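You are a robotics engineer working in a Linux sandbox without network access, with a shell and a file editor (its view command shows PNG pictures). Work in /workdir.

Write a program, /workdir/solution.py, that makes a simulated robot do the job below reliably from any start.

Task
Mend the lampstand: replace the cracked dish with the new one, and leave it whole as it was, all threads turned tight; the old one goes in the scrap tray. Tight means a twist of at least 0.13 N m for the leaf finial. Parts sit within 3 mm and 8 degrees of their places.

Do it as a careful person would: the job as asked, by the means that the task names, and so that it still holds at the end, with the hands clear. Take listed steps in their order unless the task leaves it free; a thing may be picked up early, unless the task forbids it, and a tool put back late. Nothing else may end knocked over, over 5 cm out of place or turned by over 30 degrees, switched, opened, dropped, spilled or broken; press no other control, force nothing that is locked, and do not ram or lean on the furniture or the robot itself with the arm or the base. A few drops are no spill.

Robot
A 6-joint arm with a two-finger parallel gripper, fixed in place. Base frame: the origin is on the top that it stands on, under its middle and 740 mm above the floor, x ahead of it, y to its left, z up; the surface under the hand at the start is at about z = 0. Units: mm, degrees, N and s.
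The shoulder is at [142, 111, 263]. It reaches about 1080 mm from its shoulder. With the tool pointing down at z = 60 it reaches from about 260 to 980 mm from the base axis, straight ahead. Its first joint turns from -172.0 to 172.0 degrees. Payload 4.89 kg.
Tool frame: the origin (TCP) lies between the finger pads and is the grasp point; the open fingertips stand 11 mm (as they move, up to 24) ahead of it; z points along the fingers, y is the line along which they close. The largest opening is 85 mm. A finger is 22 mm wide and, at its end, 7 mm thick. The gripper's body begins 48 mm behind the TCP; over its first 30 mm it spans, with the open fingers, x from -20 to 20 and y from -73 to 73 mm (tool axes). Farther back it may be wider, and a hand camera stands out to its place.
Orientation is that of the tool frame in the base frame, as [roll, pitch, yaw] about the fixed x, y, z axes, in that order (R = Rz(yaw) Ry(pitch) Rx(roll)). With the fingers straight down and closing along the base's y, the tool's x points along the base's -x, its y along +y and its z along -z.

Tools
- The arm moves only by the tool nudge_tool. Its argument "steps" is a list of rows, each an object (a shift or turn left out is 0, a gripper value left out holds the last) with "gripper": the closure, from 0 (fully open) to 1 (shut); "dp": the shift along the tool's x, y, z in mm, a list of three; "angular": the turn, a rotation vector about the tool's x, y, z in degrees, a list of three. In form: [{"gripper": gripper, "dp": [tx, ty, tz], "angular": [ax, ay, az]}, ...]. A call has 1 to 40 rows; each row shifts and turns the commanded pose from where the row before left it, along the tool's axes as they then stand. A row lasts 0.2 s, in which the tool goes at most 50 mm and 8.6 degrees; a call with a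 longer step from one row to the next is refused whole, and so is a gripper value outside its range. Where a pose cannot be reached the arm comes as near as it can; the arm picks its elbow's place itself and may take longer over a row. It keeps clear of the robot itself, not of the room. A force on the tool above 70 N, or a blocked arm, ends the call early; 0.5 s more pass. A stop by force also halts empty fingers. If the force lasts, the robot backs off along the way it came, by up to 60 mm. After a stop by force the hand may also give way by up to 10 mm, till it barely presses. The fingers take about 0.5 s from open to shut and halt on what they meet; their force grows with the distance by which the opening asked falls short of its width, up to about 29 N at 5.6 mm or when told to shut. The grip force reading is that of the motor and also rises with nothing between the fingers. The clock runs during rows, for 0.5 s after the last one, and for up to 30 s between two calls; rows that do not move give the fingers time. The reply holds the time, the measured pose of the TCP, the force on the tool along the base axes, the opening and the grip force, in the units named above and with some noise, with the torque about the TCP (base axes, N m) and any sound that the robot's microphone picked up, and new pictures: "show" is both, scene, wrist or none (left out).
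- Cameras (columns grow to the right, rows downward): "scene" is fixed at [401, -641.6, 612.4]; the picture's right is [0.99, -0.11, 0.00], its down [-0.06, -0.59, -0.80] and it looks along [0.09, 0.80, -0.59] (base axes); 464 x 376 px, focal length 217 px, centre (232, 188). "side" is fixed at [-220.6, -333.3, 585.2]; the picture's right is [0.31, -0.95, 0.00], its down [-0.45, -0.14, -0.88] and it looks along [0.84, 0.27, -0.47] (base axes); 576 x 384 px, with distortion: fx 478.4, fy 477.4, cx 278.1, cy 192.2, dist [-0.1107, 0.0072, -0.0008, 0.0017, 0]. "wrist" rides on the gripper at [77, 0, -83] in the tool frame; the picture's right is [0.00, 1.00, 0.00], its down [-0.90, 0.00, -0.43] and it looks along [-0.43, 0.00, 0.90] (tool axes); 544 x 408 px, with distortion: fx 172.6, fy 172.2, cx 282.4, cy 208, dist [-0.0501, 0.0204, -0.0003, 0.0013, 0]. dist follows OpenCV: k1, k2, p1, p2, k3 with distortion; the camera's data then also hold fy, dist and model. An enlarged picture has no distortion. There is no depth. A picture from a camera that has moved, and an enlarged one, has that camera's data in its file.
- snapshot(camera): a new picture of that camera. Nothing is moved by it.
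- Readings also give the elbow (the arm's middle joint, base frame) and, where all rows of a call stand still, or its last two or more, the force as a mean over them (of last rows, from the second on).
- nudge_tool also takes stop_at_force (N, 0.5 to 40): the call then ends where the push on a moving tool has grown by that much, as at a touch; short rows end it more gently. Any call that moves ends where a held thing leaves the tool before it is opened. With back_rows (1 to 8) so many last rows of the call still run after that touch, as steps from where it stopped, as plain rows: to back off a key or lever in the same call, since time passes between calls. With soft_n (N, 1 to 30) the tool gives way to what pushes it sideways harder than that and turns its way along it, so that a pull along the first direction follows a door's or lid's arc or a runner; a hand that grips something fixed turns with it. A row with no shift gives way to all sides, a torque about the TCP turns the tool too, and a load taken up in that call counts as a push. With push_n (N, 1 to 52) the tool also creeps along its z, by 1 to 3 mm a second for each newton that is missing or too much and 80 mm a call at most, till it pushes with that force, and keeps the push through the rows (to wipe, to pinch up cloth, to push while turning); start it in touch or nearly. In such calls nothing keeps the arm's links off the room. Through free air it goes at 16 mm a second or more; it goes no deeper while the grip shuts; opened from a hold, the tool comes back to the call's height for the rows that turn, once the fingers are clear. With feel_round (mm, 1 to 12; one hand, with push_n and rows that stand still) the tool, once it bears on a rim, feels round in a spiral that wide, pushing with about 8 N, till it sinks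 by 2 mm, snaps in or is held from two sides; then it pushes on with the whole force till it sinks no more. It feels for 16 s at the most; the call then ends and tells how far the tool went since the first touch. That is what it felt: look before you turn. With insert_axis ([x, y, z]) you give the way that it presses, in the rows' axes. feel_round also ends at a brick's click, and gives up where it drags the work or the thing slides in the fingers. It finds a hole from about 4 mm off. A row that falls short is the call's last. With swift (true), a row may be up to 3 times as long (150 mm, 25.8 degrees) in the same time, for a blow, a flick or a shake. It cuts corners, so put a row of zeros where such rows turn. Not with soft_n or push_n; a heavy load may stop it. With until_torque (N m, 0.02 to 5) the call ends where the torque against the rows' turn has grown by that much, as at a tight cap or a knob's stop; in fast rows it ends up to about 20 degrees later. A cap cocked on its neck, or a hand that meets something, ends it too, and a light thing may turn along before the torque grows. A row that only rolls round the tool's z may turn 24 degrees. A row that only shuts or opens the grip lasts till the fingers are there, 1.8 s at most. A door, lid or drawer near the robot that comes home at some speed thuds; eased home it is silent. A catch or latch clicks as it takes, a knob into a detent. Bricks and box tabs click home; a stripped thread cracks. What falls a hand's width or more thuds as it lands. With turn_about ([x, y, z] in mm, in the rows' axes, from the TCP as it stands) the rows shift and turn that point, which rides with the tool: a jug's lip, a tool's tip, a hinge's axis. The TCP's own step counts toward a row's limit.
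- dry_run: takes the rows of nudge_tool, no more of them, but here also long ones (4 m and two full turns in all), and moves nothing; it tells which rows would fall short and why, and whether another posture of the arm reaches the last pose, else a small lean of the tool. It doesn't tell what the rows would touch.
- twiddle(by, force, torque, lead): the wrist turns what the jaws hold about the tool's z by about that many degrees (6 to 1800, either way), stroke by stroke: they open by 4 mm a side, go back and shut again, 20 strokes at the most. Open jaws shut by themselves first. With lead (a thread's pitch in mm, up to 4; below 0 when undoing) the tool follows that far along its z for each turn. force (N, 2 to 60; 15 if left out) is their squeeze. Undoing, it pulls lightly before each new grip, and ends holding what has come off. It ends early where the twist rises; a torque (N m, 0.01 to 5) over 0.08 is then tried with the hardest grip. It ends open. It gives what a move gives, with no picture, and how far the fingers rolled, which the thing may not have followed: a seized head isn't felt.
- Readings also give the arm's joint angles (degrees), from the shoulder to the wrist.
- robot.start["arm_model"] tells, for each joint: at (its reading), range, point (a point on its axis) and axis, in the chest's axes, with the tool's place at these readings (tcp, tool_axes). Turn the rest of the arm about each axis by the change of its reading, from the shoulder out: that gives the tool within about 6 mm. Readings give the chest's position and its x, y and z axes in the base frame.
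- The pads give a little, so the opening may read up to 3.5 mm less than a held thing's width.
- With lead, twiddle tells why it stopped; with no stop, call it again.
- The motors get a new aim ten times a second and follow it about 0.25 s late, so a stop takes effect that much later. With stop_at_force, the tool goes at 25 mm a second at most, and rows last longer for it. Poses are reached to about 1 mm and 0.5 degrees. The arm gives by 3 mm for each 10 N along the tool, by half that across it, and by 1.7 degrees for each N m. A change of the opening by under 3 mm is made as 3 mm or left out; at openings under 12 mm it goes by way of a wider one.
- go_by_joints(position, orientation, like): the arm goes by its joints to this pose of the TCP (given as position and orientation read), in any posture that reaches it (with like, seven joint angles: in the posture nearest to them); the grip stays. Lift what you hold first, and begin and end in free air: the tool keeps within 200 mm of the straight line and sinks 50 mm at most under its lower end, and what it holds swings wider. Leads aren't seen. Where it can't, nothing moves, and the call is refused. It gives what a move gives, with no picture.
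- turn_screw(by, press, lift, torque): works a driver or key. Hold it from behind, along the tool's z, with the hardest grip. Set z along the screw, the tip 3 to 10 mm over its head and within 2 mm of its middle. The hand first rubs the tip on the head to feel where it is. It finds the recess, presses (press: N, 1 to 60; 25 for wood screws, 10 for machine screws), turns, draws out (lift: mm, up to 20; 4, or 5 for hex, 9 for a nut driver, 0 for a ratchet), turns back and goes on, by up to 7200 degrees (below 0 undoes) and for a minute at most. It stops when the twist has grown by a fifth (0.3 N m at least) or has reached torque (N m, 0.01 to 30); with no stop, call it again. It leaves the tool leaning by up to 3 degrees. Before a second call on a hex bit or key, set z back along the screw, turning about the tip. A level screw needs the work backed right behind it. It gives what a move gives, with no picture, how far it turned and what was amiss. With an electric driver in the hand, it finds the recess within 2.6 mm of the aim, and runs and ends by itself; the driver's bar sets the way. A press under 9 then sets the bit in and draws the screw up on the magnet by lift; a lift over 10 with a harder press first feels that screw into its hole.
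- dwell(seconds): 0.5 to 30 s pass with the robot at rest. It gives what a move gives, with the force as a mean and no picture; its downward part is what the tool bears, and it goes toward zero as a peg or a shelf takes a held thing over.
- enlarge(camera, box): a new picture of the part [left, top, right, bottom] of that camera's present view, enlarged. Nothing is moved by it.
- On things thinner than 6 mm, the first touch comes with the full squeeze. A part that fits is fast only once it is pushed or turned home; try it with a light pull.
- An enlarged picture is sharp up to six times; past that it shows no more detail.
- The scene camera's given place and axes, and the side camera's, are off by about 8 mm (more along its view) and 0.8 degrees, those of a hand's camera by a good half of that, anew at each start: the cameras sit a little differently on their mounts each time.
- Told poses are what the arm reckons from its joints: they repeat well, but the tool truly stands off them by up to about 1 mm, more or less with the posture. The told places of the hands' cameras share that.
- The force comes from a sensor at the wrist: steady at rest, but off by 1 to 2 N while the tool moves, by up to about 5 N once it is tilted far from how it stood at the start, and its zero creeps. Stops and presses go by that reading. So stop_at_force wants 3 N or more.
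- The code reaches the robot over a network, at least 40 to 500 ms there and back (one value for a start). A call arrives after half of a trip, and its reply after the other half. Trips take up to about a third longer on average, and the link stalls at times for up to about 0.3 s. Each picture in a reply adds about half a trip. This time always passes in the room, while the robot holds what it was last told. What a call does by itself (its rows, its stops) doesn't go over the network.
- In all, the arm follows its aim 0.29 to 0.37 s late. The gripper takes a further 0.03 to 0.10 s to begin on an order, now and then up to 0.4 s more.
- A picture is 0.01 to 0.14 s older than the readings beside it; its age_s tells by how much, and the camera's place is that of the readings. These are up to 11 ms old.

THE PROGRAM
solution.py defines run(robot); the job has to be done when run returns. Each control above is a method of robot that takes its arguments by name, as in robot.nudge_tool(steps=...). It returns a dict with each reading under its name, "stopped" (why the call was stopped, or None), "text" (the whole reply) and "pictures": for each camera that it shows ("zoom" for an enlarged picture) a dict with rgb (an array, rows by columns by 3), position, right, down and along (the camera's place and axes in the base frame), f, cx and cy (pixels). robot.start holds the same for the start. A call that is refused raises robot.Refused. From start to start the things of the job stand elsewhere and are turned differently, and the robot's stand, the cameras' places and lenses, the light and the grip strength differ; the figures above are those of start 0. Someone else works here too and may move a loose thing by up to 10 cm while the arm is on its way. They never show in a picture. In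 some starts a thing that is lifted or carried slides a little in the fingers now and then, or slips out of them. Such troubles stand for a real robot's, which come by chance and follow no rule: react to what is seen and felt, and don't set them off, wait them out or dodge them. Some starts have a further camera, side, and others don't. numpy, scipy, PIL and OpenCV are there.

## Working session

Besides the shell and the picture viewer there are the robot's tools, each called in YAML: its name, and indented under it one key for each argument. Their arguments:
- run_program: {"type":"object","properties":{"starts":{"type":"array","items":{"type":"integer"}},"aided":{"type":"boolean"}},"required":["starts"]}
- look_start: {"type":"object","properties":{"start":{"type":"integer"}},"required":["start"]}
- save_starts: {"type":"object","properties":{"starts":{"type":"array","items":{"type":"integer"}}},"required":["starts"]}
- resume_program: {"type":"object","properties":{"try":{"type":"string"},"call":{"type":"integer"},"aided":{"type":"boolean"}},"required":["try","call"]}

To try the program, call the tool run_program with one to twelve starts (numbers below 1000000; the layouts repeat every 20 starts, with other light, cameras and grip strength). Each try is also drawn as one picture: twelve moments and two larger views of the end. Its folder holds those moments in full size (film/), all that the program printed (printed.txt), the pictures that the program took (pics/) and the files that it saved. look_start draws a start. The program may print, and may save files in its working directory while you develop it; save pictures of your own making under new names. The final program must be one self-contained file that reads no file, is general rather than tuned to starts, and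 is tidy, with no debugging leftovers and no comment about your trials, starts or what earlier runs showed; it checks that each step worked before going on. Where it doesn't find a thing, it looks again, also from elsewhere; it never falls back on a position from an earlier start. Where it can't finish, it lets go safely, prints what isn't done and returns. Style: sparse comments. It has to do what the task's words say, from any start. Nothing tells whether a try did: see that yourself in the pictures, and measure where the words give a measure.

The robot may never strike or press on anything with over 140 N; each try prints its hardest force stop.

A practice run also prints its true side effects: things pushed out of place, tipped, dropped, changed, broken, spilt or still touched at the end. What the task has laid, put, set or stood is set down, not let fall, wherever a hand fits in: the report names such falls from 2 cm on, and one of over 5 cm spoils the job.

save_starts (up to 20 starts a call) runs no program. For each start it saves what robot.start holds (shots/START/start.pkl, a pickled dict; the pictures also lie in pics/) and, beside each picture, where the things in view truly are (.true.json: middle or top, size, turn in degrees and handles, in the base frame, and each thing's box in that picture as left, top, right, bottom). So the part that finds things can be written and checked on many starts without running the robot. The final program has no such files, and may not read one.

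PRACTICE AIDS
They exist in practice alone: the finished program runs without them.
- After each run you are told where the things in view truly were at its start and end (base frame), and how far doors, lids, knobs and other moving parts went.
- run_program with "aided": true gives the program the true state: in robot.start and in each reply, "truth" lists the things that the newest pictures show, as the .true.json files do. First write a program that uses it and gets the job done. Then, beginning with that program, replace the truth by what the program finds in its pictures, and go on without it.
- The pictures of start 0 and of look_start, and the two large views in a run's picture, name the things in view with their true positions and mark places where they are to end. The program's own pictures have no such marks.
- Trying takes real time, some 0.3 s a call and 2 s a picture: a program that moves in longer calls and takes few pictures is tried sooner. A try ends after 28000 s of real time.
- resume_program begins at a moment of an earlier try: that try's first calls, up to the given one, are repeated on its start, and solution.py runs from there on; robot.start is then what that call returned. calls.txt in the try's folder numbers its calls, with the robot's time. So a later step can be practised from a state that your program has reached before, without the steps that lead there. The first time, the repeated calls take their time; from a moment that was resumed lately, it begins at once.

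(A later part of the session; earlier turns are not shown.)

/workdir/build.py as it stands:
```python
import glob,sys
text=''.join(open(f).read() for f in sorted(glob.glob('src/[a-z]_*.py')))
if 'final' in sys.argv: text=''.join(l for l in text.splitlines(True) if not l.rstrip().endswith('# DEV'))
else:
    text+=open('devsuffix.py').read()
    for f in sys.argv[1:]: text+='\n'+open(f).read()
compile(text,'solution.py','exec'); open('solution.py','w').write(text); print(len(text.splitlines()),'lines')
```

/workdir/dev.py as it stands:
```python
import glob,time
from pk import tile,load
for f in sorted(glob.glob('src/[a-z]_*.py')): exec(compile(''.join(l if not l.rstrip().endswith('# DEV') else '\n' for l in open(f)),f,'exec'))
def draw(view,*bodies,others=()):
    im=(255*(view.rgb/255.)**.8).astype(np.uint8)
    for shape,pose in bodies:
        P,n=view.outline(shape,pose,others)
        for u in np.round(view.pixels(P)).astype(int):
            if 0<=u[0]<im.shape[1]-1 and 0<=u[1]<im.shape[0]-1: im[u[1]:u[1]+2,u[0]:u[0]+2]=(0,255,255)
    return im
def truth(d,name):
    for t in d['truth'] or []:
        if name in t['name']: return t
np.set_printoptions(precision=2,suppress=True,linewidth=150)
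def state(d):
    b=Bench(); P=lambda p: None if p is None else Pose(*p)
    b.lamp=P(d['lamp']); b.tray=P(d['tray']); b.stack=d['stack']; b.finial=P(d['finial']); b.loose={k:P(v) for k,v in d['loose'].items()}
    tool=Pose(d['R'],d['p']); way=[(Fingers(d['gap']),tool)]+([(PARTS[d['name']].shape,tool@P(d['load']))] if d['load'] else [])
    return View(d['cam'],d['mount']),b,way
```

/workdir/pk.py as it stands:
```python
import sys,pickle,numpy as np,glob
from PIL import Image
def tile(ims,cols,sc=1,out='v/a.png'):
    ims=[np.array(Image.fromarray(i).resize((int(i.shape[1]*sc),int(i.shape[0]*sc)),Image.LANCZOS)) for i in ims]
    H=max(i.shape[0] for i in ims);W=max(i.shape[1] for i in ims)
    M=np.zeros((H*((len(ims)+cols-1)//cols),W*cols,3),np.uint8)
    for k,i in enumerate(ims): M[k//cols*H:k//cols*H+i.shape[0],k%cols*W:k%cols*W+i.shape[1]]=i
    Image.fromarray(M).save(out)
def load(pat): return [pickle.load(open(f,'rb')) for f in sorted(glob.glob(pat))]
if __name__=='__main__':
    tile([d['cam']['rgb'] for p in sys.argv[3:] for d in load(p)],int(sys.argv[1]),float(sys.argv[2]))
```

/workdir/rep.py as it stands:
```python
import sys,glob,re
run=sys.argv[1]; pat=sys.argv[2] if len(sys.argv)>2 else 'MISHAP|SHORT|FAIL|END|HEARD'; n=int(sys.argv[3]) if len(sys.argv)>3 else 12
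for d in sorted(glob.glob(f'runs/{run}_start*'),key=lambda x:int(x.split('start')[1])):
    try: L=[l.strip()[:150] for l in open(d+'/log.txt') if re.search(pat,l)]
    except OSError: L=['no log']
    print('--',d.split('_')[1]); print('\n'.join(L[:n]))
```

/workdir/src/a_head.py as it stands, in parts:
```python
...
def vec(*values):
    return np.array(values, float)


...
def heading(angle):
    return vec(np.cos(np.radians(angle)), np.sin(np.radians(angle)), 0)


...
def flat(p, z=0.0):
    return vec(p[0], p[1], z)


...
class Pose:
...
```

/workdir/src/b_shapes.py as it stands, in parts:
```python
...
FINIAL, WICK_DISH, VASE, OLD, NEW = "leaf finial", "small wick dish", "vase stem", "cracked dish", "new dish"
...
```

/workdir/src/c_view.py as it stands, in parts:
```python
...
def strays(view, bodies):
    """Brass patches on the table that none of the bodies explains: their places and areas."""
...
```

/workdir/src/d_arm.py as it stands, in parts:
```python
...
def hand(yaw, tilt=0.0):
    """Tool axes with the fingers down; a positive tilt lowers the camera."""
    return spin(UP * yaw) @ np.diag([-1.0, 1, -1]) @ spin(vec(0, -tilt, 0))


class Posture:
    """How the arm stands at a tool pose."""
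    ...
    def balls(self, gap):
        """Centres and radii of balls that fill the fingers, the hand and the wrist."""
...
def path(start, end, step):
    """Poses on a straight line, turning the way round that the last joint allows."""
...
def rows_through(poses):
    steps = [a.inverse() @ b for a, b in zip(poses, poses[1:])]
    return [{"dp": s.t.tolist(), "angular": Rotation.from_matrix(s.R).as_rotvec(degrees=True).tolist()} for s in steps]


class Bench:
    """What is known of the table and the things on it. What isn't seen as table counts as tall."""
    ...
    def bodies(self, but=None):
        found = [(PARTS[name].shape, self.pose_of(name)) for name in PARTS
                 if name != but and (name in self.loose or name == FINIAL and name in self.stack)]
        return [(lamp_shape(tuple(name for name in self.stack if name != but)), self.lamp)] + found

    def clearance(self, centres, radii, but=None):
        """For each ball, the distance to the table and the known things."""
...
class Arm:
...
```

run_program:
  starts: [0,1,2,3,4,5]
  aided: true

```text
start 0: the program crashed; ended at 370 s after 191 calls; force stops 0; side effects: none; picture: runs/014_start0/film.png
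truly, at the start (base frame, mm): new dish middle [833.0, -119.0, 12.0], turned -90.0 degrees; vase stem middle [600.0, -90.0, 128.0], turned 0.0 degrees; small wick dish middle [600.0, -90.0, 160.0], turned 0.0 degrees; leaf finial middle [600.0, -90.0, 199.0], turned 0.0 degrees; cracked dish middle [600.0, -90.0, 94.0], turned 0.0 degrees; scrap tray top [800.0, 55.0, 4.0], turned 0.0 degrees; leaflet middle [418.0, 140.0, 133.0], turned -10.0 degrees; lamp foot middle [600.0, -90.0, 90.0], turned 0.0 degrees
truly, at the end (base frame, mm): new dish middle [833.0, -119.0, 12.0], turned -90.0 degrees; vase stem middle [601.0, -91.0, 128.0], turned 1.0 degrees; small wick dish middle [399.0, -168.0, 10.0], turned 141.0 degrees; leaf finial middle [553.0, -265.0, 29.0], turned -167.0 degrees; cracked dish middle [601.0, -91.0, 94.0], turned 0.0 degrees; scrap tray top [800.0, 55.0, 4.0], turned 0.0 degrees; lamp foot middle [601.0, -91.0, 90.0], turned 0.0 degrees; leaflet middle [418.0, 140.0, 133.0], turned -10.0 degrees
Not done: the small wick dish lies where the fingers can't take it.
Traceback (most recent call last):
  File "solution.py", line 1401, in run
    job.mend()
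    ~~~~~~~~^^
  File "solution.py", line 1386, in mend
    self.achieve(name, self.park, self.parked)
    ~~~~~~~~~~~~^^^^^^^^^^^^^^^^^^^^^^^^^^^^^^
  File "solution.py", line 1372, in achieve
    (action if self.pick(name) else self.park)(name)
               ~~~~~~~~~^^^^^^
  File "solution.py", line 1438, in pick
    return _pick(self, name)
  File "solution.py", line 1102, in pick
    grip, width, proper = self.plan_grip(name)
                          ~~~~~~~~~~~~~~^^^^^^
  File "solution.py", line 1076, in plan_grip
    raise GiveUp(f"the {name} lies where the fingers can't take it")
<run_path>.GiveUp: the small wick dish lies where the fingers can't take it

During handling of the above exception, another exception occurred:

Traceback (most recent call last):
  File "solution.py", line 1453, in run
    _r(robot)
    ~~^^^^^^^
  File "solution.py", line 1406, in run
    job.clear_hand()
    ~~~~~~~~~~~~~~^^
  File "solution.py", line 1343, in clear_hand
    arm.jaws(max(arm.gap, PARTS[self.part].opening))
    ~~~~~~~~^^^^^^^^^^^^^^^^^^^^^^^^^^^^^^^^^^^^^^^^
  File "solution.py", line 702, in jaws
    self.run([{"gripper": 1 - gap / 85}])
    ~~~~~~~~^^^^^^^^^^^^^^^^^^^^^^^^^^^^^
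  File "solution.py", line 1447, in run_
    return _run(self, rows, **kw)
  File "solution.py", line 693, in run
    self._read(self.robot.nudge_tool(steps=rows[first:first + 40], **options))
               ~~~~~~~~~~~~~~~~~~~~~^^^^^^^^^^^^^^^^^^^^^^^^^^^^^^^^^^^^^^^^^
Refused: -0.0011764705882353343 is not a number from 0 to 1

start 1: the program ran to its end; ended at 750 s after 395 calls; force stops 0; side effects: none; picture: runs/014_start1/film.png
truly, at the start (base frame, mm): new dish middle [683.0, -469.0, 12.0], turned -143.0 degrees; vase stem middle [538.0, -240.0, 128.0], turned -45.0 degrees; small wick dish middle [538.0, -240.0, 160.0], turned -45.0 degrees; leaf finial middle [538.0, -240.0, 199.0], turned -45.0 degrees; cracked dish middle [537.0, -240.0, 94.0], turned -45.0 degrees; scrap tray top [781.0, -279.0, 4.0], turned -45.0 degrees; leaflet middle [741.0, 39.0, 133.0], turned -46.0 degrees
truly, at the end (base frame, mm): new dish middle [538.0, -239.0, 94.0], turned -145.0 degrees; vase stem middle [539.0, -240.0, 128.0], turned -54.0 degrees; small wick dish middle [538.0, -240.0, 160.0], turned 17.0 degrees; leaf finial middle [538.0, -240.0, 205.0], turned 160.0 degrees; cracked dish middle [783.0, -276.0, 16.0], turned 96.0 degrees; scrap tray top [781.0, -279.0, 4.0], turned -45.0 degrees; lamp foot middle [538.0, -240.0, 90.0], turned -45.0 degrees; leaflet middle [741.0, 39.0, 133.0], turned -46.0 degrees; scrap tray middle [781.0, -279.0, 9.0], turned -45.0 degrees
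Done: the new dish is on, the finial is tight and the cracked dish is in the tray.

start 2: the program ran to its end; ended at 948 s after 449 calls; force stops 0; side effects: none; picture: runs/014_start2/film.png
truly, at the start (base frame, mm): new dish middle [709.0, -403.0, 12.0], turned -128.0 degrees; vase stem middle [573.0, -205.0, 128.0], turned -45.0 degrees; small wick dish middle [573.0, -205.0, 160.0], turned -45.0 degrees; leaf finial middle [573.0, -205.0, 199.0], turned -45.0 degrees; cracked dish middle [573.0, -205.0, 94.0], turned -45.0 degrees; scrap tray top [817.0, -244.0, 4.0], turned -45.0 degrees
truly, at the end (base frame, mm): new dish middle [572.0, -205.0, 94.0], turned -129.0 degrees; vase stem middle [572.0, -204.0, 128.0], turned -92.0 degrees; small wick dish middle [572.0, -204.0, 160.0], turned -45.0 degrees; leaf finial middle [573.0, -204.0, 205.0], turned -20.0 degrees; cracked dish middle [825.0, -245.0, 16.0], turned -128.0 degrees; scrap tray top [819.0, -244.0, 4.0], turned -45.0 degrees; lamp foot middle [573.0, -204.0, 90.0], turned -45.0 degrees; leaflet middle [694.0, 95.0, 133.0], turned -56.0 degrees; scrap tray middle [819.0, -244.0, 9.0], turned -45.0 degrees
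Done: the new dish is on, the finial is tight and the cracked dish is in the tray.

start 3: the program ran to its end; ended at 1207 s after 550 calls; force stops 0; side effects: none; picture: runs/014_start3/film.png
truly, at the start (base frame, mm): new dish middle [540.0, -534.0, 12.0], turned 170.0 degrees; vase stem middle [502.0, -276.0, 128.0], turned -45.0 degrees; small wick dish middle [502.0, -276.0, 160.0], turned -45.0 degrees; leaf finial middle [502.0, -276.0, 199.0], turned -45.0 degrees; cracked dish middle [502.0, -276.0, 94.0], turned -45.0 degrees; scrap tray top [746.0, -314.0, 4.0], turned -45.0 degrees; leaflet middle [592.0, -4.0, 133.0], turned -42.0 degrees
truly, at the end (base frame, mm): new dish middle [540.0, -534.0, 12.0], turned 170.0 degrees; vase stem middle [502.0, -275.0, 128.0], turned -45.0 degrees; small wick dish middle [502.0, -275.0, 160.0], turned -45.0 degrees; leaf finial middle [326.0, -310.0, 9.0], turned -22.0 degrees; cracked dish middle [502.0, -275.0, 94.0], turned -45.0 degrees; scrap tray top [746.0, -314.0, 4.0], turned -45.0 degrees; lamp foot middle [502.0, -275.0, 90.0], turned -45.0 degrees
Not done: the leaf finial couldn't be put in its place.

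start 4: the program ran to its end; ended at 614 s after 321 calls; force stops 0; side effects: none; picture: runs/014_start4/film.png
truly, at the start (base frame, mm): new dish middle [617.0, -383.0, 12.0], turned 107.0 degrees; vase stem middle [537.0, -169.0, 128.0], turned -45.0 degrees; small wick dish middle [537.0, -169.0, 160.0], turned -45.0 degrees; leaf finial middle [537.0, -169.0, 199.0], turned -45.0 degrees; cracked dish middle [537.0, -169.0, 94.0], turned -45.0 degrees; scrap tray top [781.0, -208.0, 4.0], turned -45.0 degrees; lamp foot middle [537.0, -169.0, 90.0], turned -45.0 degrees
truly, at the end (base frame, mm): new dish middle [617.0, -383.0, 12.0], turned 107.0 degrees; vase stem middle [463.0, -381.0, 22.0], turned 65.0 degrees; small wick dish middle [450.0, -10.0, 10.0], turned -24.0 degrees; leaf finial middle [401.0, -285.0, 29.0], turned 104.0 degrees; cracked dish middle [538.0, -168.0, 94.0], turned -37.0 degrees; scrap tray top [781.0, -208.0, 4.0], turned -45.0 degrees; lamp foot middle [537.0, -169.0, 90.0], turned -45.0 degrees; scrap tray middle [781.0, -208.0, 9.0], turned -45.0 degrees
Not done: the lampstand wasn't found again.

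start 5: the program ran to its end; ended at 993 s after 518 calls; force stops 1, the hardest at 70 N; side effects: none; picture: runs/014_start5/film.png
truly, at the start (base frame, mm): new dish middle [551.0, -454.0, 12.0], turned -121.0 degrees; vase stem middle [538.0, -240.0, 128.0], turned -45.0 degrees; small wick dish middle [538.0, -240.0, 160.0], turned -45.0 degrees; leaf finial middle [538.0, -240.0, 199.0], turned -45.0 degrees; cracked dish middle [537.0, -240.0, 94.0], turned -45.0 degrees; scrap tray top [781.0, -279.0, 4.0], turned -45.0 degrees; leaflet middle [749.0, 42.0, 133.0], turned -45.0 degrees
truly, at the end (base frame, mm): new dish middle [535.0, -241.0, 94.0], turned -113.0 degrees; vase stem middle [534.0, -241.0, 128.0], turned 15.0 degrees; small wick dish middle [535.0, -241.0, 160.0], turned -38.0 degrees; leaf finial middle [535.0, -242.0, 204.0], turned 157.0 degrees; cracked dish middle [792.0, -279.0, 16.0], turned -53.0 degrees; scrap tray top [790.0, -281.0, 4.0], turned -43.0 degrees; lamp foot middle [535.0, -242.0, 90.0], turned -45.0 degrees; leaflet middle [749.0, 42.0, 133.0], turned -45.0 degrees; scrap tray middle [790.0, -281.0, 9.0], turned -43.0 degrees
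Done: the new dish is on, the finial is tight and the cracked dish is in the tray.
```

```bash
cd /workdir && python rep.py 014 'MISHAP|SHORT|FAIL|END|HEARD|STOP|examine|rescue|calibrate' 26 | cut -c1-140
```

```text
-- start0
27 #11 calibrate [601.1 -90.8  -0.7] [ 4.2 -0.3  4.9  0.2  0.2 -0.1] [0.8 0.7 0.7 0.7 0.7 0.8] T:[ 1.1 -0.8]
52 #16 examine new dish 0.89 [233.7 -28.7  11.6] lean 0 T:[ 1.8 -0.6 -1. ] tilt 0 yaw -90.0
268 #20 HEARD ['heard: thud']
271 #20 MISHAP DROP [-156.2  -94.8  228.3]
296 #26 examine small wick dish 0.86 [-95.8 -46.4   9.8] lean 0 T:[ 0.7 -1.1 -0.8] tilt 0 yaw 0.0
323 #27 HEARD ['heard: thud']
325 #27 MISHAP DROP [-156.7  -93.1  116.9]
357 #33 examine small wick dish 0.9 [-200.8  -77.    10.3] lean 180 T:[ 1.7 -0.7 -0.3] tilt 180 yaw 141.0
357 #33 FAIL the small wick dish lies where the fingers can't take it
-- start1
25 #11 calibrate [ 537.2 -240.    -0.5] [ 4.2  0.7 10.7 -0.7  0.7 -0.1] [0.7 0.7 0.7 0.7 0.7 0.8] T:[-0.8 -0. ]
49 #16 examine new dish 0.88 [ 145.  -228.8   11.9] lean 0 T:[-0.8  0.2 -0.6] tilt 0 yaw -143.0
232 #17 HEARD ['heard: thud']
234 #17 MISHAP DROP [ -72.6 -164.6  135.3]
264 #23 examine leaf finial 0.72 [ -72.3 -165.3   28.9] lean 0 T:[-0.2  0.1 -0.5] tilt 0 yaw 105.0
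293 #24 MISHAP DROP [-152.2  -31.1  227.1]
324 #30 examine small wick dish 0.9 [-309.4  -35.6   10.2] lean 0 T:[-0.3  0.5 -0.3] tilt 0 yaw -36.0
425 #39 HEARD ['heard: thud']
426 #39 MISHAP DROP [  -0.7 -150.8  235.7]
458 #45 examine new dish 0.85 [  64.8 -182.    12.1] lean 1 T:[-0.3  0.3 -0.4] tilt 0 yaw -145.0
531 #51 MISHAP DROP [-177.8  -35.1  207.6]
556 #57 examine vase stem 0.82 [-188.   -31.1   21.2] lean 1 T:[-0.4  1.  -1.3] tilt 0 yaw -64.0
609 #63 STOP [ 228.1 -275.    51.7] stopped in row 3: the held thing left the tool; the commanded pose is
610 #63 MISHAP a part slipped out of the fingers [-309.6  -35.9   52.2]
638 #69 examine small wick dish 0.89 [-308.9  -36.7   10.4] lean 0 T:[-0.3  0.1 -0.1] tilt 0 yaw -30.0
749 #80 END 26.3 [  0.    0.  175.2]
-- start2
29 #11 calibrate [ 572.4 -204.4   -0.7] [-5.5  1.8  8.   0.1  0.  -0.5] [0.8 0.7 0.7 0.7 0.7 0.8] T:[-0.6  0.6]
55 #16 examine new dish 0.88 [ 136.1 -198.6   12.2] lean 0 T:[-0.4  0.1 -0.5] tilt 0 yaw -128.0
254 #17 HEARD ['heard: thud']
256 #17 MISHAP DROP [-152.4  -95.9  163.2]
282 #23 examine leaf finial 0.73 [-151.8  -96.    28.9] lean 0 T:[-0.6  1.1 -0.8] tilt 0 yaw 104.0
312 #24 HEARD ['heard: thud']
314 #24 MISHAP DROP [-126.7  128.5  116.5]
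342 #30 examine small wick dish 0.89 [-114.9  129.6    9.8] lean 0 T:[-0.8  0.8 -0.9] tilt 0 yaw -40.0
370 #31 HEARD ['heard: thud']
372 #31 MISHAP DROP [ -63.  -171.7  236.5]
395 #37 examine vase stem 0.82 [ -38.4 -101.1   22. ] lean 0 T:[-1.   0.9 -0.8] tilt 0 yaw -60.0
420 #38 MISHAP DROP [ -38.3 -100.8  164.5]
445 #44 examine vase stem 0.81 [ -38.6 -102.2   22. ] lean 0 T:[-0.4 -0.  -0.7] tilt 0 yaw -62.0
512 #49 HEARD ['heard: thud']
515 #49 MISHAP DROP [ 88.2 -11.3 232.1]
547 #55 examine cracked dish 0.81 [ 81.1 -19.4  23.1] lean 18 T:[-0.4  0.6 -0.6] tilt 18 yaw -90.0
580 #57 rescue 2000 lean 23 to part 5 [ 0.   0.3 19. ]
609 #58 MISHAP DROP [110.  -26.6 105. ]
638 #64 examine cracked dish 0.75 [105.1  14.7  16.8] lean 8 T:[-0.4  0.7 -0.9] tilt 7 yaw -107.0
665 #65 rescue 1999 lean 4 to part 10 [ 0.5 -0.1 19. ]
746 #71 STOP [ 813.5 -240.6   42.5] stopped in row 10: the arm was blocked (forearm on something outside);
749 #71 STOP [ 815.8 -242.    43.7] stopped in row 9: the arm was blocked (forearm on something outside);
948 #96 END 25.7 [  0.    0.  175.3]
-- start3
30 #11 calibrate [ 501.9 -275.7   -0.5] [ 5.9  0.4 -5.2 -0.1  0.5 -0.3] [0.8 0.7 0.7 0.7 0.7 0.8] T:[-0.1  0.3]
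65 #17 examine new dish 0.91 [  37.9 -258.6   12.1] lean 0 T:[-0.2 -0.3 -0.4] tilt 0 yaw 170.0
275 #18 HEARD ['heard: thud']
277 #18 MISHAP DROP [-146.7 -103.8  107.2]
303 #24 examine leaf finial 0.75 [-111.9  -63.1    8.6] lean 102 T:[-0.  -0.6 -0.9] tilt 102 yaw -172.0
303 #24 rescue 7957 lean 4 to part 100 [0. 0. 4.]
337 #25 HEARD ['heard: thud']
339 #25 MISHAP DROP [-112.9  -84.1  154.2]
365 #31 examine leaf finial 0.75 [-95.4 -86.1   8.5] lean 102 T:[ 0.5 -0.6 -1. ] tilt 102 yaw 93.0
365 #31 rescue 8144 lean 18 to part 85 [0. 0. 4.]
420 #34 rescue 7998 lean 3 to part 90 [0. 0. 4.]
462 #37 MISHAP it isn't where it should be [-150.   -56.6   75.4]
489 #43 examine leaf finial 0.75 [-179.3  -33.     9.2] lean 101 T:[-0.6 -0.6 -0.4] tilt 102 yaw 53.0
489 #43 rescue 8062 lean 6 to part 95 [0. 0. 4.]
544 #46 rescue 7944 lean 5 to part 95 [0. 0. 4.]
582 #49 MISHAP it isn't where it should be [-182.4  -73.7   75.2]
611 #55 examine leaf finial 0.75 [-176.1  -31.1    8.2] lean 102 T:[-0.1 -0.7 -1.3] tilt 102 yaw -4.0
611 #55 rescue 5518 lean 57 to part 45 [-0.   0.  11.7]
635 #56 SHORT [  0.   -0.8 -60.7]
635 #56 MISHAP the arm didn't get where it was sent [-170.4   16.6   54.9]
667 #62 examine leaf finial 0.75 [-176.1  -31.3    8.3] lean 102 T:[-0.1 -0.7 -1.2] tilt 102 yaw -4.0
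667 #62 rescue 7997 lean 12 to part 90 [0. 0. 4.]
720 #65 MISHAP it isn't where it should be [-200.7  -44.2   75.8]
746 #71 examine leaf finial 0.75 [-175.7  -34.1    8. ] lean 102 T:[-0.9 -0.5 -1.5] tilt 102 yaw -62.0
746 #71 rescue 8031 lean 4 to part 100 [0. 0. 4.]
800 #74 MISHAP it isn't where it should be [-203.3  -61.4   75.5]
-- start4
25 #11 calibrate [ 537.  -168.5    0.1] [ 0.8 -0.1  5.5  0.1 -0.4 -0.7] [0.8 0.7 0.6 0.7 0.7 0.8] T:[-0.   0.5]
50 #16 examine new dish 0.88 [  80.  -213.6   12.4] lean 1 T:[-0.   0.9  0.5] tilt 0 yaw 107.0
227 #17 HEARD ['heard: thud']
229 #17 MISHAP DROP [-137.  -116.9   79.9]
252 #23 examine leaf finial 0.73 [-136.6 -116.2   29.1] lean 0 T:[-0.8  0.9  0.2] tilt 0 yaw 104.0
276 #24 MISHAP DROP [ -0.   -0.1 220.1]
332 #30 HEARD ['heard: thud']
334 #30 MISHAP DROP [ -72.5 -212.   238.2]
360 #36 examine vase stem 0.7 [-178.4 -170.9   17.6] lean 82 T:[-0.5  1.1  0.7] tilt 82 yaw -77.0
360 #36 rescue 2953 lean 29 to part 60 [-0.9  2.4 24.5]
400 #37 MISHAP DROP [ -57.3 -202.1   62.9]
425 #43 examine vase stem 0.83 [ -72.5 -130.6   23.4] lean 180
425 #43 rescue 8100 lean 50 to part 130 [-2.  -1.1 26.4]
479 #46 rescue 2452 lean 32 to part 60 [ 0.   0.  25.7]
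545 #50 MISHAP DROP [  8.1  -1.6 188.8]
611 #68 FAIL the lampstand wasn't found again
-- start5
24 #11 calibrate [ 538.6 -239.5   -1.3] [-1.6  2.7 -3.4 -0.1 -0.3 -0.6] [0.8 0.7 0.7 0.8 0.7 0.8] T:[0.6 0.5]
48 #16 examine new dish 0.87 [  13.6 -213.9   11.6] lean 0 T:[ 1.1  0.6 -1.6] tilt 0 yaw -121.0
222 #17 MISHAP DROP [-80.  -38.1 249.9]
286 #23 MISHAP DROP [  0.1   0.1 226.1]
341 #29 MISHAP DROP [ -0.4  -0.  189.7]
408 #36 HEARD ['heard: thud']
409 #36 MISHAP DROP [137.7 -27.  232.6]
442 #42 examine cracked dish 0.86 [102.6  -1.1  17.6] lean 9 T:[ 0.9  1.3 -1.6] tilt 9 yaw -64.0
467 #43 rescue 1959 lean 9 to part 0 [ 0.  0. 19.]
499 #44 HEARD ['heard: thud']
502 #44 MISHAP DROP [ 86.3 115.9 232.6]
529 #50 examine cracked dish 0.81 [ 95.9 100.7  11.7] lean 0 T:[ 1.2  1.  -1.6] tilt 0 yaw 20.0
612 #58 HEARD ['heard: thud']
614 #58 MISHAP DROP [ 47.5 -30.3 235.2]
643 #64 examine new dish 0.85 [  37.4 -122.8   11.7] lean 0 T:[ 0.8  0.4 -1.6] tilt 0 yaw -109.0
710 #70 MISHAP it isn't where it should be [-125.8 -130.6   93.4]
728 #73 STOP [651.4 259.5 311. ] stopped in row 24: the force on the tool passed its limit at 70 N (the
734 #73 SHORT [16.3 -7.5 -0.9] stopped in row 24: the force on the tool passed its limit at 70 N (the readings are from after the stop); the
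734 #73 MISHAP the arm didn't get where it was sent [115.1 500.3 312.3]
748 #75 STOP [649.5 197.2 402.3] stopped in row 19: the arm was blocked (hand on something outside); th
753 #75 SHORT [ 30.9 -61.3  25.8] stopped in row 19: the arm was blocked (hand on something outside); the commanded pose is now the measured
753 #75 MISHAP the arm didn't get where it was sent [113.  438.2 403.6]
767 #77 STOP [660.1 165.9 408.8] stopped in row 18: the arm was blocked (hand on something outside); th
772 #77 SHORT [ 16.6 -31.3  12. ] stopped in row 18: the arm was blocked (hand on something outside); the commanded pose is now the measured
772 #77 MISHAP the arm didn't get where it was sent [123.3 406.6 410.1]
786 #79 STOP [683.4 153.5 410.1] stopped in row 18: the arm was blocked; the commanded pose is now the
```

```bash
cd /workdir && sed -n '/^ 6[89][0-9]/,$p' runs/014_start5/log.txt | cut -c1-170 | head -32; ls runs/014_start5/film | head -20
```

```text
 683 #66 lamp 0 0.73 [-0.1  0.2  0. ] T:[1.3 0.4]
 683 #67 rod 0.72 [0.1 0.1 0. ]
 683 #68 load 0.83 [0.  0.1 0.5] [-0.  -0.2 -0. ] T:[ 0.6 -0.1 -1.2] tilt 0 yaw -113.0
 692 #68 try new dish [0. 0.] [ -0.4  -0.1 -10.4] [-0.3  0.1 -1.8]
 701 #68 lower 0.3 [ 0.6 -0.1 -1.8] True
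 704 #69 lamp 1 0.84 [0.4 1.  0. ] T:[1.6 1.4]
 704 #69 part new dish 0.87 [-0.  -0.   0.1] T:[ 1.6  0.4 -1.1] tilt 0 yaw -113.0
 704 #69 == vase stem mount
 710 #70 part vase stem 0.04 [-12.6 -12.2   0. ] T:[49.7 31.8 -1.3] tilt 0 yaw -26.0
 710 #70 MISHAP it isn't where it should be [-125.8 -130.6   93.4]
 725 #72 find_lamp 0.7 [ 536.3 -240.8   -1.3] T:[1.3 1.2]
 725 #72 on_rod vase stem -0.02 [  0.5  -1.2 106.1] 0.0 T:[194.9 178.  104.8] tilt 0 yaw -26.0
 728 #73 strays vase stem [array([180.3, 563.6,   0. ])]
 728 #73 STOP [651.4 259.5 311. ] stopped in row 24: the force on the tool passed its limit at 70 N (the
 734 #73 SHORT [16.3 -7.5 -0.9] stopped in row 24: the force on the tool passed its limit at 70 N (the readings are from after the stop); the commanded pose is now the me
 734 #73 MISHAP the arm didn't get where it was sent [115.1 500.3 312.3]
 746 #75 find_lamp 0.7 [ 536.5 -241.    -1.3] T:[1.5 1. ]
 746 #75 on_rod vase stem -0.01 [  0.6  -1.5 106.3] 0.0 T:[195.1 177.4 105.1] tilt 0 yaw -26.0
 748 #75 STOP [649.5 197.2 402.3] stopped in row 19: the arm was blocked (hand on something outside); th
 753 #75 SHORT [ 30.9 -61.3  25.8] stopped in row 19: the arm was blocked (hand on something outside); the commanded pose is now the measured one
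 753 #75 MISHAP the arm didn't get where it was sent [113.  438.2 403.6]
 765 #77 find_lamp 0.7 [ 536.8 -240.7   -1.3] T:[1.8 1.3]
 765 #77 on_rod vase stem -0.03 [  0.5  -1.6 106.1] 0.0 T:[195.3 177.7 104.8] tilt 0 yaw -26.0
 767 #77 STOP [660.1 165.9 408.8] stopped in row 18: the arm was blocked (hand on something outside); th
 772 #77 SHORT [ 16.6 -31.3  12. ] stopped in row 18: the arm was blocked (hand on something outside); the commanded pose is now the measured one
 772 #77 MISHAP the arm didn't get where it was sent [123.3 406.6 410.1]
 784 #79 find_lamp 0.7 [ 536.7 -240.8   -1.3] T:[1.7 1.2]
 784 #79 on_rod vase stem -0.03 [ -0.4  -0.2 107. ] 0.0 T:[194.4 179.1 105.7] tilt 0 yaw -26.0
 786 #79 STOP [683.4 153.5 410.1] stopped in row 18: the arm was blocked; the commanded pose is now the 
 790 #79 SHORT [  4.6 -11.7   4.9] stopped in row 18: the arm was blocked; the commanded pose is now the measured one
 790 #79 MISHAP the arm didn't get where it was sent [146.7 394.3 411.4]
 791 #79 STOP [674.4 145.1 428.6] stopped in row 1: the arm was blocked; the commanded pose is now the m
00_0s.png
01_40s.png
02_82s.png
03_121s.png
04_173s.png
05_244s.png
06_302s.png
07_418s.png
08_585s.png
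09_784s.png
10_877s.png
11_993s.png
```

View /workdir/runs/014_start5/film.png

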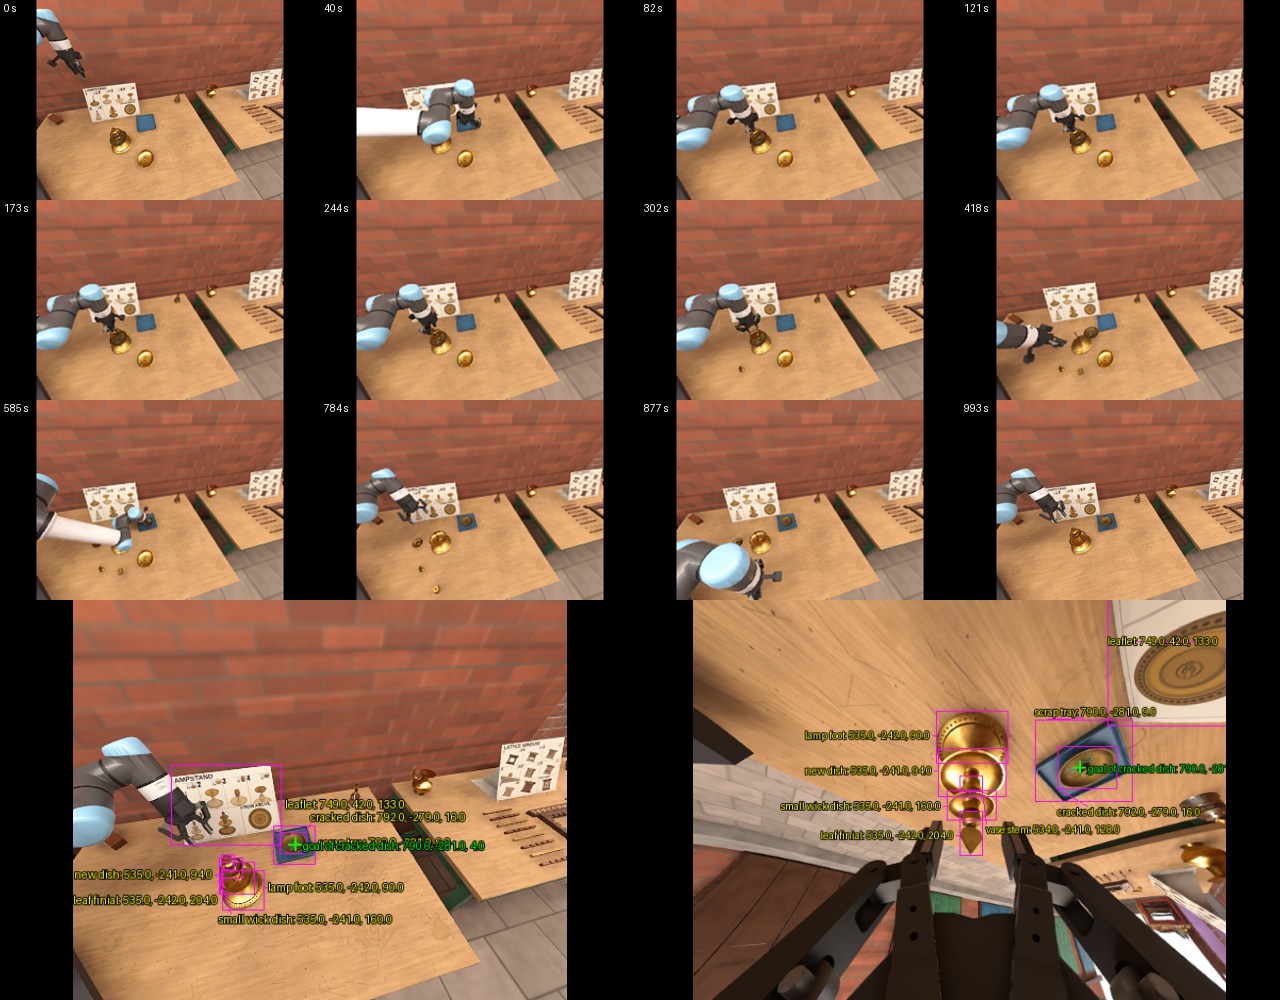

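```bash
cd /workdir && cat > t5.py <<'E'
from dev import *
ds=load('runs/014_start5/d073*')
v,b,w=state(ds[0])
print(strays(v,b.bodies()), truth(ds[0],'vase'))
m=np.zeros_like(v.rgb); m[v.wood]=(90,60,30); m[v.brass]=(255,255,0); m[v.blue]=(0,0,255)
tile([v.rgb,m],2,1.1)
import json
for s in range(20):
    T={}
    for f in glob.glob(f'shots/{s}/**/*.true.json',recursive=True):
        j=json.load(open(f)); j=j if isinstance(j,list) else j.get('things',j)
        for t in j: T[t['name']]=t
    if 'leaflet' in T:
        l=T['leaflet']; c=vec(*T['vase stem']['centre']); n=heading(l['yaw']+90); d=vec(*l['centre'])-c
        print(s,c[:2],l['size'],l['yaw'],l.get('tilt'),round(d@n),round(d@heading(l['yaw'])))
E
python t5.py
```

```text
[(array([716.65, 322.76,   0.  ]), np.float64(2362.649458761927))] {'name': 'vase stem', 'centre': [342.0, -420.0, 22.0], 'size': [36.0, 34.0, 44.0], 'yaw': -26.0, 'tilt': 0, 'foot_top_z': [0.0, 44.0]}
0 [600. -90.] [420.0, 193.0, 265.0] -10.0 0 195 -219
1 [ 538. -240.] [420.0, 193.0, 265.0] -46.0 0 340 -60
3 [ 502. -276.] [420.0, 193.0, 265.0] -42.0 0 262 -115
5 [ 538. -240.] [420.0, 193.0, 265.0] -45.0 0 349 -50
6 [ 538. -240.] [420.0, 193.0, 265.0] -45.0 0 341 -35
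7 [ 502. -134.] [420.0, 193.0, 265.0] -51.0 0 304 -188
8 [ 608. -240.] [420.0, 193.0, 265.0] -55.0 0 234 -183
9 [600. -90.] [420.0, 193.0, 265.0] 3.0 0 344 -128
11 [ 502. -276.] [420.0, 193.0, 265.0] -39.0 0 289 -91
13 [ 573. -276.] [420.0, 193.0, 265.0] -36.0 0 264 -87
16 [600. -90.] [420.0, 193.0, 265.0] -6.0 0 282 -148
19 [ 573. -205.] [420.0, 193.0, 265.0] -46.0 0 276 -125
```

View /workdir/v/a.png

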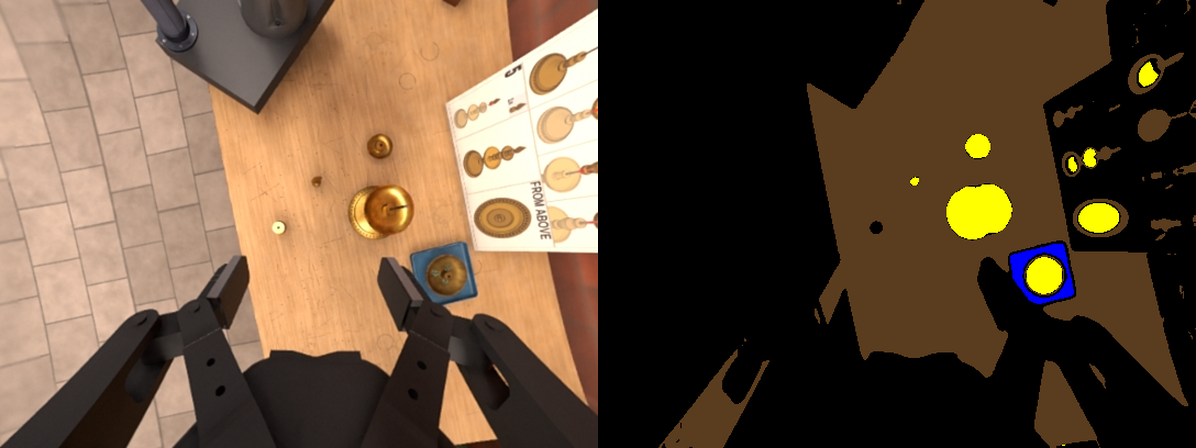

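```bash
cd /workdir && awk '$1>=660 && $1<=775' runs/014_start2/log.txt | cut -c1-190; echo; awk '$1>=520' runs/014_start4/log.txt | cut -c1-170 | head -24; echo;  awk '$1>=360 && $1<=660' runs/014_start3/log.txt | cut -c1-150 | grep -v 'strays\|find_lamp\|on_rod'
```

```text
 665 #65 tray [ 818.9 -241.7    0. ] T:[-0.1  2.3]
 665 #65 == cracked dish scrap
 665 #65 rescue 1999 lean 4 to part 10 [ 0.5 -0.1 19. ]
 684 #66 part cracked dish 0.8 [-0.1  0.2  0. ] T:[-0.5  0.9 -0.9] tilt 7 yaw -107.0
 690 #66 close 24 23.8 [ 0.4  0.1 -0.1]
 695 #66 park cracked dish [  -7.5 -316.     0.7] 217.0829334609241
 704 #67 load 0.77 [0.9 0.3 0.2] [ 0.1 -0.1  0.1] T:[-0.   0.5 -0.7] tilt 0 yaw 59.0
 716 #67 down cracked dish lean 0 [ 0.5 -0.3 -0.4]
 718 #68 part cracked dish 0.77 [ 0.4 -0.4  0. ] T:[ 0.4  0.6 -0.7] tilt 0 yaw 89.0
 718 #68 == cracked dish scrap
 722 #69 part cracked dish 0.83 [-0.2  0.2  0. ] T:[ 0.3  0.8 -0.7] tilt 0 yaw 89.0
 728 #69 close 23 23.0 [0.  0.8 1.1]
 739 #71 load 0.9 [-0.4  0.5  0.7] [-0.2 -0.9 -0.6] T:[ 0.7 -0.3 -1.2] tilt 1 yaw -82.0
 746 #71 STOP [ 813.5 -240.6   42.5] stopped in row 10: the arm was blocked (forearm on something outside);
 749 #71 STOP [ 815.8 -242.    43.7] stopped in row 9: the arm was blocked (forearm on something outside); 
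 751 #71 down cracked dish lean 0 [ 5.1 -2.8  5.2]
 754 #72 part cracked dish 0.86 [ 5.2 -2.1  0. ] T:[-0.8  1.1 -0.7] tilt 0 yaw -128.0
 771 #75 tray [ 819.5 -241.9    0. ] T:[0.5 2.1]
 771 #75 == new dish mount

 523 #48 down vase stem lean 0 [-0.7  0.6  1.2]
 527 #49 part vase stem 0.8 [-1.1  0.4  0. ] T:[0.9 1.4 0.1] tilt 0 yaw 65.0
 527 #49 == cracked dish scrap
 533 #50 lamp 1 0.76 [0.9 0.2 0. ] T:[0.6 1.3]
 533 #50 part cracked dish 0.79 [0.  0.  0.3] T:[0.6 1.3 0.4] tilt 0 yaw -45.0
 541 #50 close 23 22.0 [-2.6 -1.9  0.8]
 545 #50 MISHAP DROP [  8.1  -1.6 188.8]
 555 #52 find_lamp 0.27 [ 536.8 -167.8    0.1] T:[-0.2  1.2]
 564 #55 find_lamp 0.28 [ 536.8 -167.7    0.1] T:[-0.2  1.3]
 576 #58 find_lamp 0.28 [ 536.8 -167.9    0.1] T:[-0.2  1.1]
 588 #61 find_lamp 0.07 [ 514.2 -153.5    0.1] T:[-22.8  15.5]
 597 #64 find_lamp 0.29 [ 536.8 -167.9    0.1] T:[-0.2  1.1]
 611 #68 find_lamp 0.16 [ 628.5 -397.7    0.1] T:[  91.5 -228.7]
 611 #68 FAIL the lampstand wasn't found again

 365 #31 examine leaf finial 0.75 [-95.4 -86.1   8.5] lean 102 T:[ 0.5 -0.6 -1. ] tilt 102 yaw 93.0
 365 #31 == leaf finial park
 365 #31 rescue 8144 lean 18 to part 85 [0. 0. 4.]
 389 #32 part leaf finial 0.78 [ 0.8 -0.   0. ] T:[ 1.3 -0.5 -1. ] tilt 102 yaw 93.0
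 396 #32 close 26 25.2 [-0.4  0.1  0.3]
 401 #32 park leaf finial [-176.9  -34.6    0.5] 251.04780421266383
 405 #33 load 0.81 [-0.1  0.5  1.5] [ 3.   2.6 -0.7] T:[ 1.  -0.2 -1.8] tilt 89 yaw 95.0
 417 #33 down leaf finial lean 90 [ 0.4 -0.6 -1.4]
 420 #34 part leaf finial 0.59 [-5.2  0.9  0. ] T:[-2.1  1.3  3.5] tilt 102 yaw 81.0
 420 #34 == leaf finial park
 420 #34 rescue 7998 lean 3 to part 90 [0. 0. 4.]
 430 #35 part leaf finial 0.56 [-0.1  0.3  0. ] T:[-2.3  1.4  3.5] tilt 102 yaw 81.0
 438 #35 close 26 25.2 [-0.2  0.3  0.1]
 443 #35 park leaf finial [-176.9  -34.6    0.5] 251.04780421266383
 447 #36 load 0.76 [-2.3  0.6 -1.7] [  0.3 -11.5  -0.7] T:[ 1.  -0.1 -0.6] tilt 102 yaw 85.0
 459 #36 down leaf finial lean 90 [-0.1 -0.4 -0.2]
 462 #37 part leaf finial 0.45 [-3.2  2.8  0. ] T:[-1.3  0.7  3.4] tilt 102 yaw 53.0
 462 #37 MISHAP it isn't where it should be [-150.   -56.6   75.4]
 489 #43 examine leaf finial 0.75 [-179.3  -33.     9.2] lean 101 T:[-0.6 -0.6 -0.4] tilt 102 yaw 53.0
 489 #43 == leaf finial park
 489 #43 rescue 8062 lean 6 to part 95 [0. 0. 4.]
 515 #44 part leaf finial 0.75 [0.6 0.2 0. ] T:[ 0.1 -0.5 -0.4] tilt 102 yaw 53.0
 522 #44 close 26 25.2 [-0.3  0.2  0. ]
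 527 #44 park leaf finial [-176.8  -34.3    0.5] 251.04780421266383
 530 #45 load 0.7 [-0.4  0.2  2.1] [-0.1  4.1  0.3] T:[ 0.4 -0.5 -0.6] tilt 91 yaw 55.0
 541 #45 down leaf finial lean 90 [ 0.7 -0.8 -2.3]
 544 #46 part leaf finial 0.5 [-1.3  3.1  0. ] T:[-2.   1.7  3.4] tilt 102 yaw 28.0
 544 #46 == leaf finial park
 544 #46 rescue 7944 lean 5 to part 95 [0. 0. 4.]
 552 #47 part leaf finial 0.54 [0.2 0.3 0. ] T:[-2.   1.9  3.4] tilt 102 yaw 28.0
 559 #47 close 26 25.2 [-0.5  0.2  0. ]
 564 #47 park leaf finial [-176.8  -34.3    0.5] 251.04780421266383
 567 #48 load 0.8 [-3.5 -0.   1.9] [  0.1 -10.7   1.1] T:[ 0.8 -2.3 -3.1] tilt 102 yaw 27.0
 579 #48 down leaf finial lean 90 [ 0.7 -0.2 -4.2]
 582 #49 part leaf finial 0.46 [1.4 4.7 0. ] T:[-0.8  0.8  3.4] tilt 102 yaw -4.0
 582 #49 MISHAP it isn't where it should be [-182.4  -73.7   75.2]
 611 #55 examine leaf finial 0.75 [-176.1  -31.1    8.2] lean 102 T:[-0.1 -0.7 -1.3] tilt 102 yaw -4.0
 611 #55 == leaf finial park
 611 #55 rescue 5518 lean 57 to part 45 [-0.   0.  11.7]
 631 #56 part leaf finial 0.81 [ 0.1 -0.7  0. ] T:[-0.1 -1.4 -1.3] tilt 102 yaw -4.0
 635 #56 SHORT [  0.   -0.8 -60.7] 
 635 #56 MISHAP the arm didn't get where it was sent [-170.4   16.6   54.9]
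```

```bash
cd /workdir && cat > t5.py <<'E'
from dev import *
d=load('runs/014_start2/d072*')[0]
v,b,w=state(d)
pose=Pose(d['R'],vec(813.5,-240.6,42.5)); P=Posture(pose)
print(pose.R[:,2],P.base,P.roll,P.stretch,P.wrist_joints,b.lamp.t)
c,r=P.balls(23); print(b.clearance(c,r,but=OLD).round(0))
E
python t5.py; grep -n -i -B1 -A1 "blocked" runs/014_start2/calls.txt | cut -c1-250 | head; python - <<'E'
import pickle
d=pickle.load(open('/workdir/shots/2/start.pkl','rb')); print(d.keys()); print(d['arm_model'])
E
```

```text
[ 0.46 -0.13 -0.88] -29.524627370655935 167.73081773882598 575.8059246582795 [[ 624.73 -165.83  207.84]
 [ 562.14 -276.34  207.84]] [ 572.46 -204.     -0.73]
[ 14.  21.  27.  32.  35.  38.  42.  44.  14.  21.  27.  32.  38.  43.  42.  44.  64.  58.  58.  83. 114. 103.  94. 117. 118.  65.  19.  22.]
dict_keys(['stopped', 'text', 'clock', 'position', 'orientation', 'ft_force', 'torque', 'finger_gap', 'finger_force', 'joint angles', 'elbow', 'chest position', 'chest axes', 'pictures', 'arm_model'])
{'at': [-74.07, 8.09, 0.0, 85.91, 93.99, 89.99, -74.09], 'range': [[-170.0, 170.0], [-95.0, 112.0], [0.0, 0.0], [2.0, 164.0], [-66.0, 273.0], [-170.0, 170.0], [-175.0, 175.0]], 'point': [[60.0, 0.0, 0.0], [192.7, 37.9, 0.0], [192.7, 37.9, 0.0], [83.1, -55.6, 420.8], [190.5, -431.6, 393.5], [312.6, -396.7, 393.5], [340.1, -492.9, 293.4]], 'axis': [[0.0, 0.0, 1.0], [0.9616, 0.2745, 0.0], [0.0, 0.0, 0.0], [0.9616, 0.2745, 0.0], [-0.9616, -0.2745, 0.0], [-0.2745, 0.9616, 0.0002], [0.0001, 0.0003, -1.0]], 'slides': [False, False, False, False, False, False, False], 'tcp': [340.1, -492.8, 151.4], 'tool_axes': [[-1.0, -0.0004, -0.0001], [-0.0004, 1.0, 0.0003], [0.0001, 0.0003, -1.0]]}
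```

```bash
cd /workdir && cat > exp1.py <<'E'
def run(robot):
    arm = Arm(robot, Bench())
    def test(target):
        high = lambda pose: Pose(pose.R, flat(pose.t, 300))
        poses = [arm.pose] + path(high(arm.pose), high(target), 100)[::4] + [high(target), target]
        r = robot.dry_run(steps=rows_through(poses))
        print(len(poses) - 1, {k: v for k, v in r.items() if k not in ("pictures",)})
    test(Pose(hand(-40), vec(500, -300, 50)))
    test(Pose(hand(-94, 57), vec(336, -310, 22)))
    test(Pose(hand(86, -57), vec(336, -310, 22)))
E
python build.py exp1.py
```

```text
1440 lines
```

run_program:
  starts: [3]
  aided: true

```text
start 3: the program ran to its end; ended at 1 s after 3 calls; force stops 0; side effects: none; picture: runs/015_start3/film.png
truly, at the start (base frame, mm): new dish middle [540.0, -534.0, 12.0], turned 170.0 degrees; vase stem middle [502.0, -276.0, 128.0], turned -45.0 degrees; small wick dish middle [502.0, -276.0, 160.0], turned -45.0 degrees; leaf finial middle [502.0, -276.0, 199.0], turned -45.0 degrees; cracked dish middle [502.0, -276.0, 94.0], turned -45.0 degrees; scrap tray top [746.0, -314.0, 4.0], turned -45.0 degrees; leaflet middle [592.0, -4.0, 133.0], turned -42.0 degrees
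truly, at the end (base frame, mm): new dish middle [540.0, -534.0, 12.0], turned 170.0 degrees; vase stem middle [502.0, -276.0, 128.0], turned -45.0 degrees; small wick dish middle [502.0, -276.0, 160.0], turned -45.0 degrees; leaf finial middle [502.0, -276.0, 199.0], turned -45.0 degrees; cracked dish middle [502.0, -276.0, 94.0], turned -45.0 degrees; scrap tray top [746.0, -314.0, 4.0], turned -45.0 degrees; leaflet middle [592.0, -4.0, 133.0], turned -42.0 degrees
e last pose from here; it does with the tool turned by [1.0, 8.0, -13.0] degrees about the base axes)", 'truth': [{'name': 'new dish', 'centre': [540.0, -534.0, 12.0], 'size': [116.0, 116.0, 24.0], 'yaw': 170.0, 'tilt': 0, 'foot_top_z': [0.0, 24.0]}, {'name': 'vase stem', 'centre': [502.0, -276.0, 128.0], 'size': [36.0, 34.0, 44.0], 'yaw': -45.0, 'tilt': 0, 'foot_top_z': [106.0, 150.0]}, {'name': 'small wick dish', 'centre': [502.0, -276.0, 160.0], 'size': [72.0, 72.0, 20.0], 'yaw': -45.0, 'tilt': 0, 'foot_top_z': [150.0, 170.0]}, {'name': 'leaf finial', 'centre': [502.0, -276.0, 199.0], 'size': [30.0, 26.0, 58.0], 'yaw': -45.0, 'tilt': 0, 'foot_top_z': [170.0, 228.0]}, {'name': 'cracked dish', 'centre': [502.0, -276.0, 94.0], 'size': [116.0, 116.0, 24.0], 'yaw': -45.0, 'tilt': 0, 'foot_top_z': [82.0, 106.0]}, {'name': 'scrap tray', 'top': [746.0, -314.0, 4.0], 'size': [152.0, 152.0], 'yaw': -45.0}, {'name': 'leaflet', 'centre': [592.0, -4.0, 133.0], 'size': [420.0, 193.0, 265.0], 'yaw': -42.0, 'tilt': 0, 'foot_top_z': [0.0, 265.0]}]}
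7 {'stopped': None, 'text': "would fall short: row 7 (row 7: the arm would meet the robot's body; short by 48.0 mm and 0.0 degrees; no clear posture reaches the last pose from here; it does with the tool turned by [-1.0, -8.0, 13.0] degrees about the base axes)", 'would fall short': "row 7 (row 7: the arm would meet the robot's body; short by 48.0 mm and 0.0 degrees; no clear posture reaches the last pose from here; it does with the tool turned by [-1.0, -8.0, 13.0] degrees about the base axes)", 'truth': [{'name': 'new dish', 'centre': [540.0, -534.0, 12.0], 'size': [116.0, 116.0, 24.0], 'yaw': 170.0, 'tilt': 0, 'foot_top_z': [0.0, 24.0]}, {'name': 'vase stem', 'centre': [502.0, -276.0, 128.0], 'size': [36.0, 34.0, 44.0], 'yaw': -45.0, 'tilt': 0, 'foot_top_z': [106.0, 150.0]}, {'name': 'small wick dish', 'centre': [502.0, -276.0, 160.0], 'size': [72.0, 72.0, 20.0], 'yaw': -45.0, 'tilt': 0, 'foot_top_z': [150.0, 170.0]}, {'name': 'leaf finial', 'centre': [502.0, -276.0, 199.0], 'size': [30.0, 26.0, 58.0], 'yaw': -45.0, 'tilt': 0, 'foot_top_z': [170.0, 228.0]}, {'name': 'cracked dish', 'centre': [502.0, -276.0, 94.0], 'size': [116.0, 116.0, 24.0], 'yaw': -45.0, 'tilt': 0, 'foot_top_z': [82.0, 106.0]}, {'name': 'scrap tray', 'top': [746.0, -314.0, 4.0], 'size': [152.0, 152.0], 'yaw': -45.0}, {'name': 'leaflet', 'centre': [592.0, -4.0, 133.0], 'size': [420.0, 193.0, 265.0], 'yaw': -42.0, 'tilt': 0, 'foot_top_z': [0.0, 265.0]}]}
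```

```bash
cd /workdir && cut -c1-130 runs/015_start3/printed.txt
```

```text
4 {'stopped': None, 'text': 'every row is in reach', 'every row is in reach': '', 'truth': [{'name': 'new dish', 'centre': [540.0,
7 {'stopped': None, 'text': "would fall short: row 7 (row 7: the arm would meet the robot's body; short by 48.0 mm and 0.0 degrees
7 {'stopped': None, 'text': "would fall short: row 7 (row 7: the arm would meet the robot's body; short by 48.0 mm and 0.0 degrees
```

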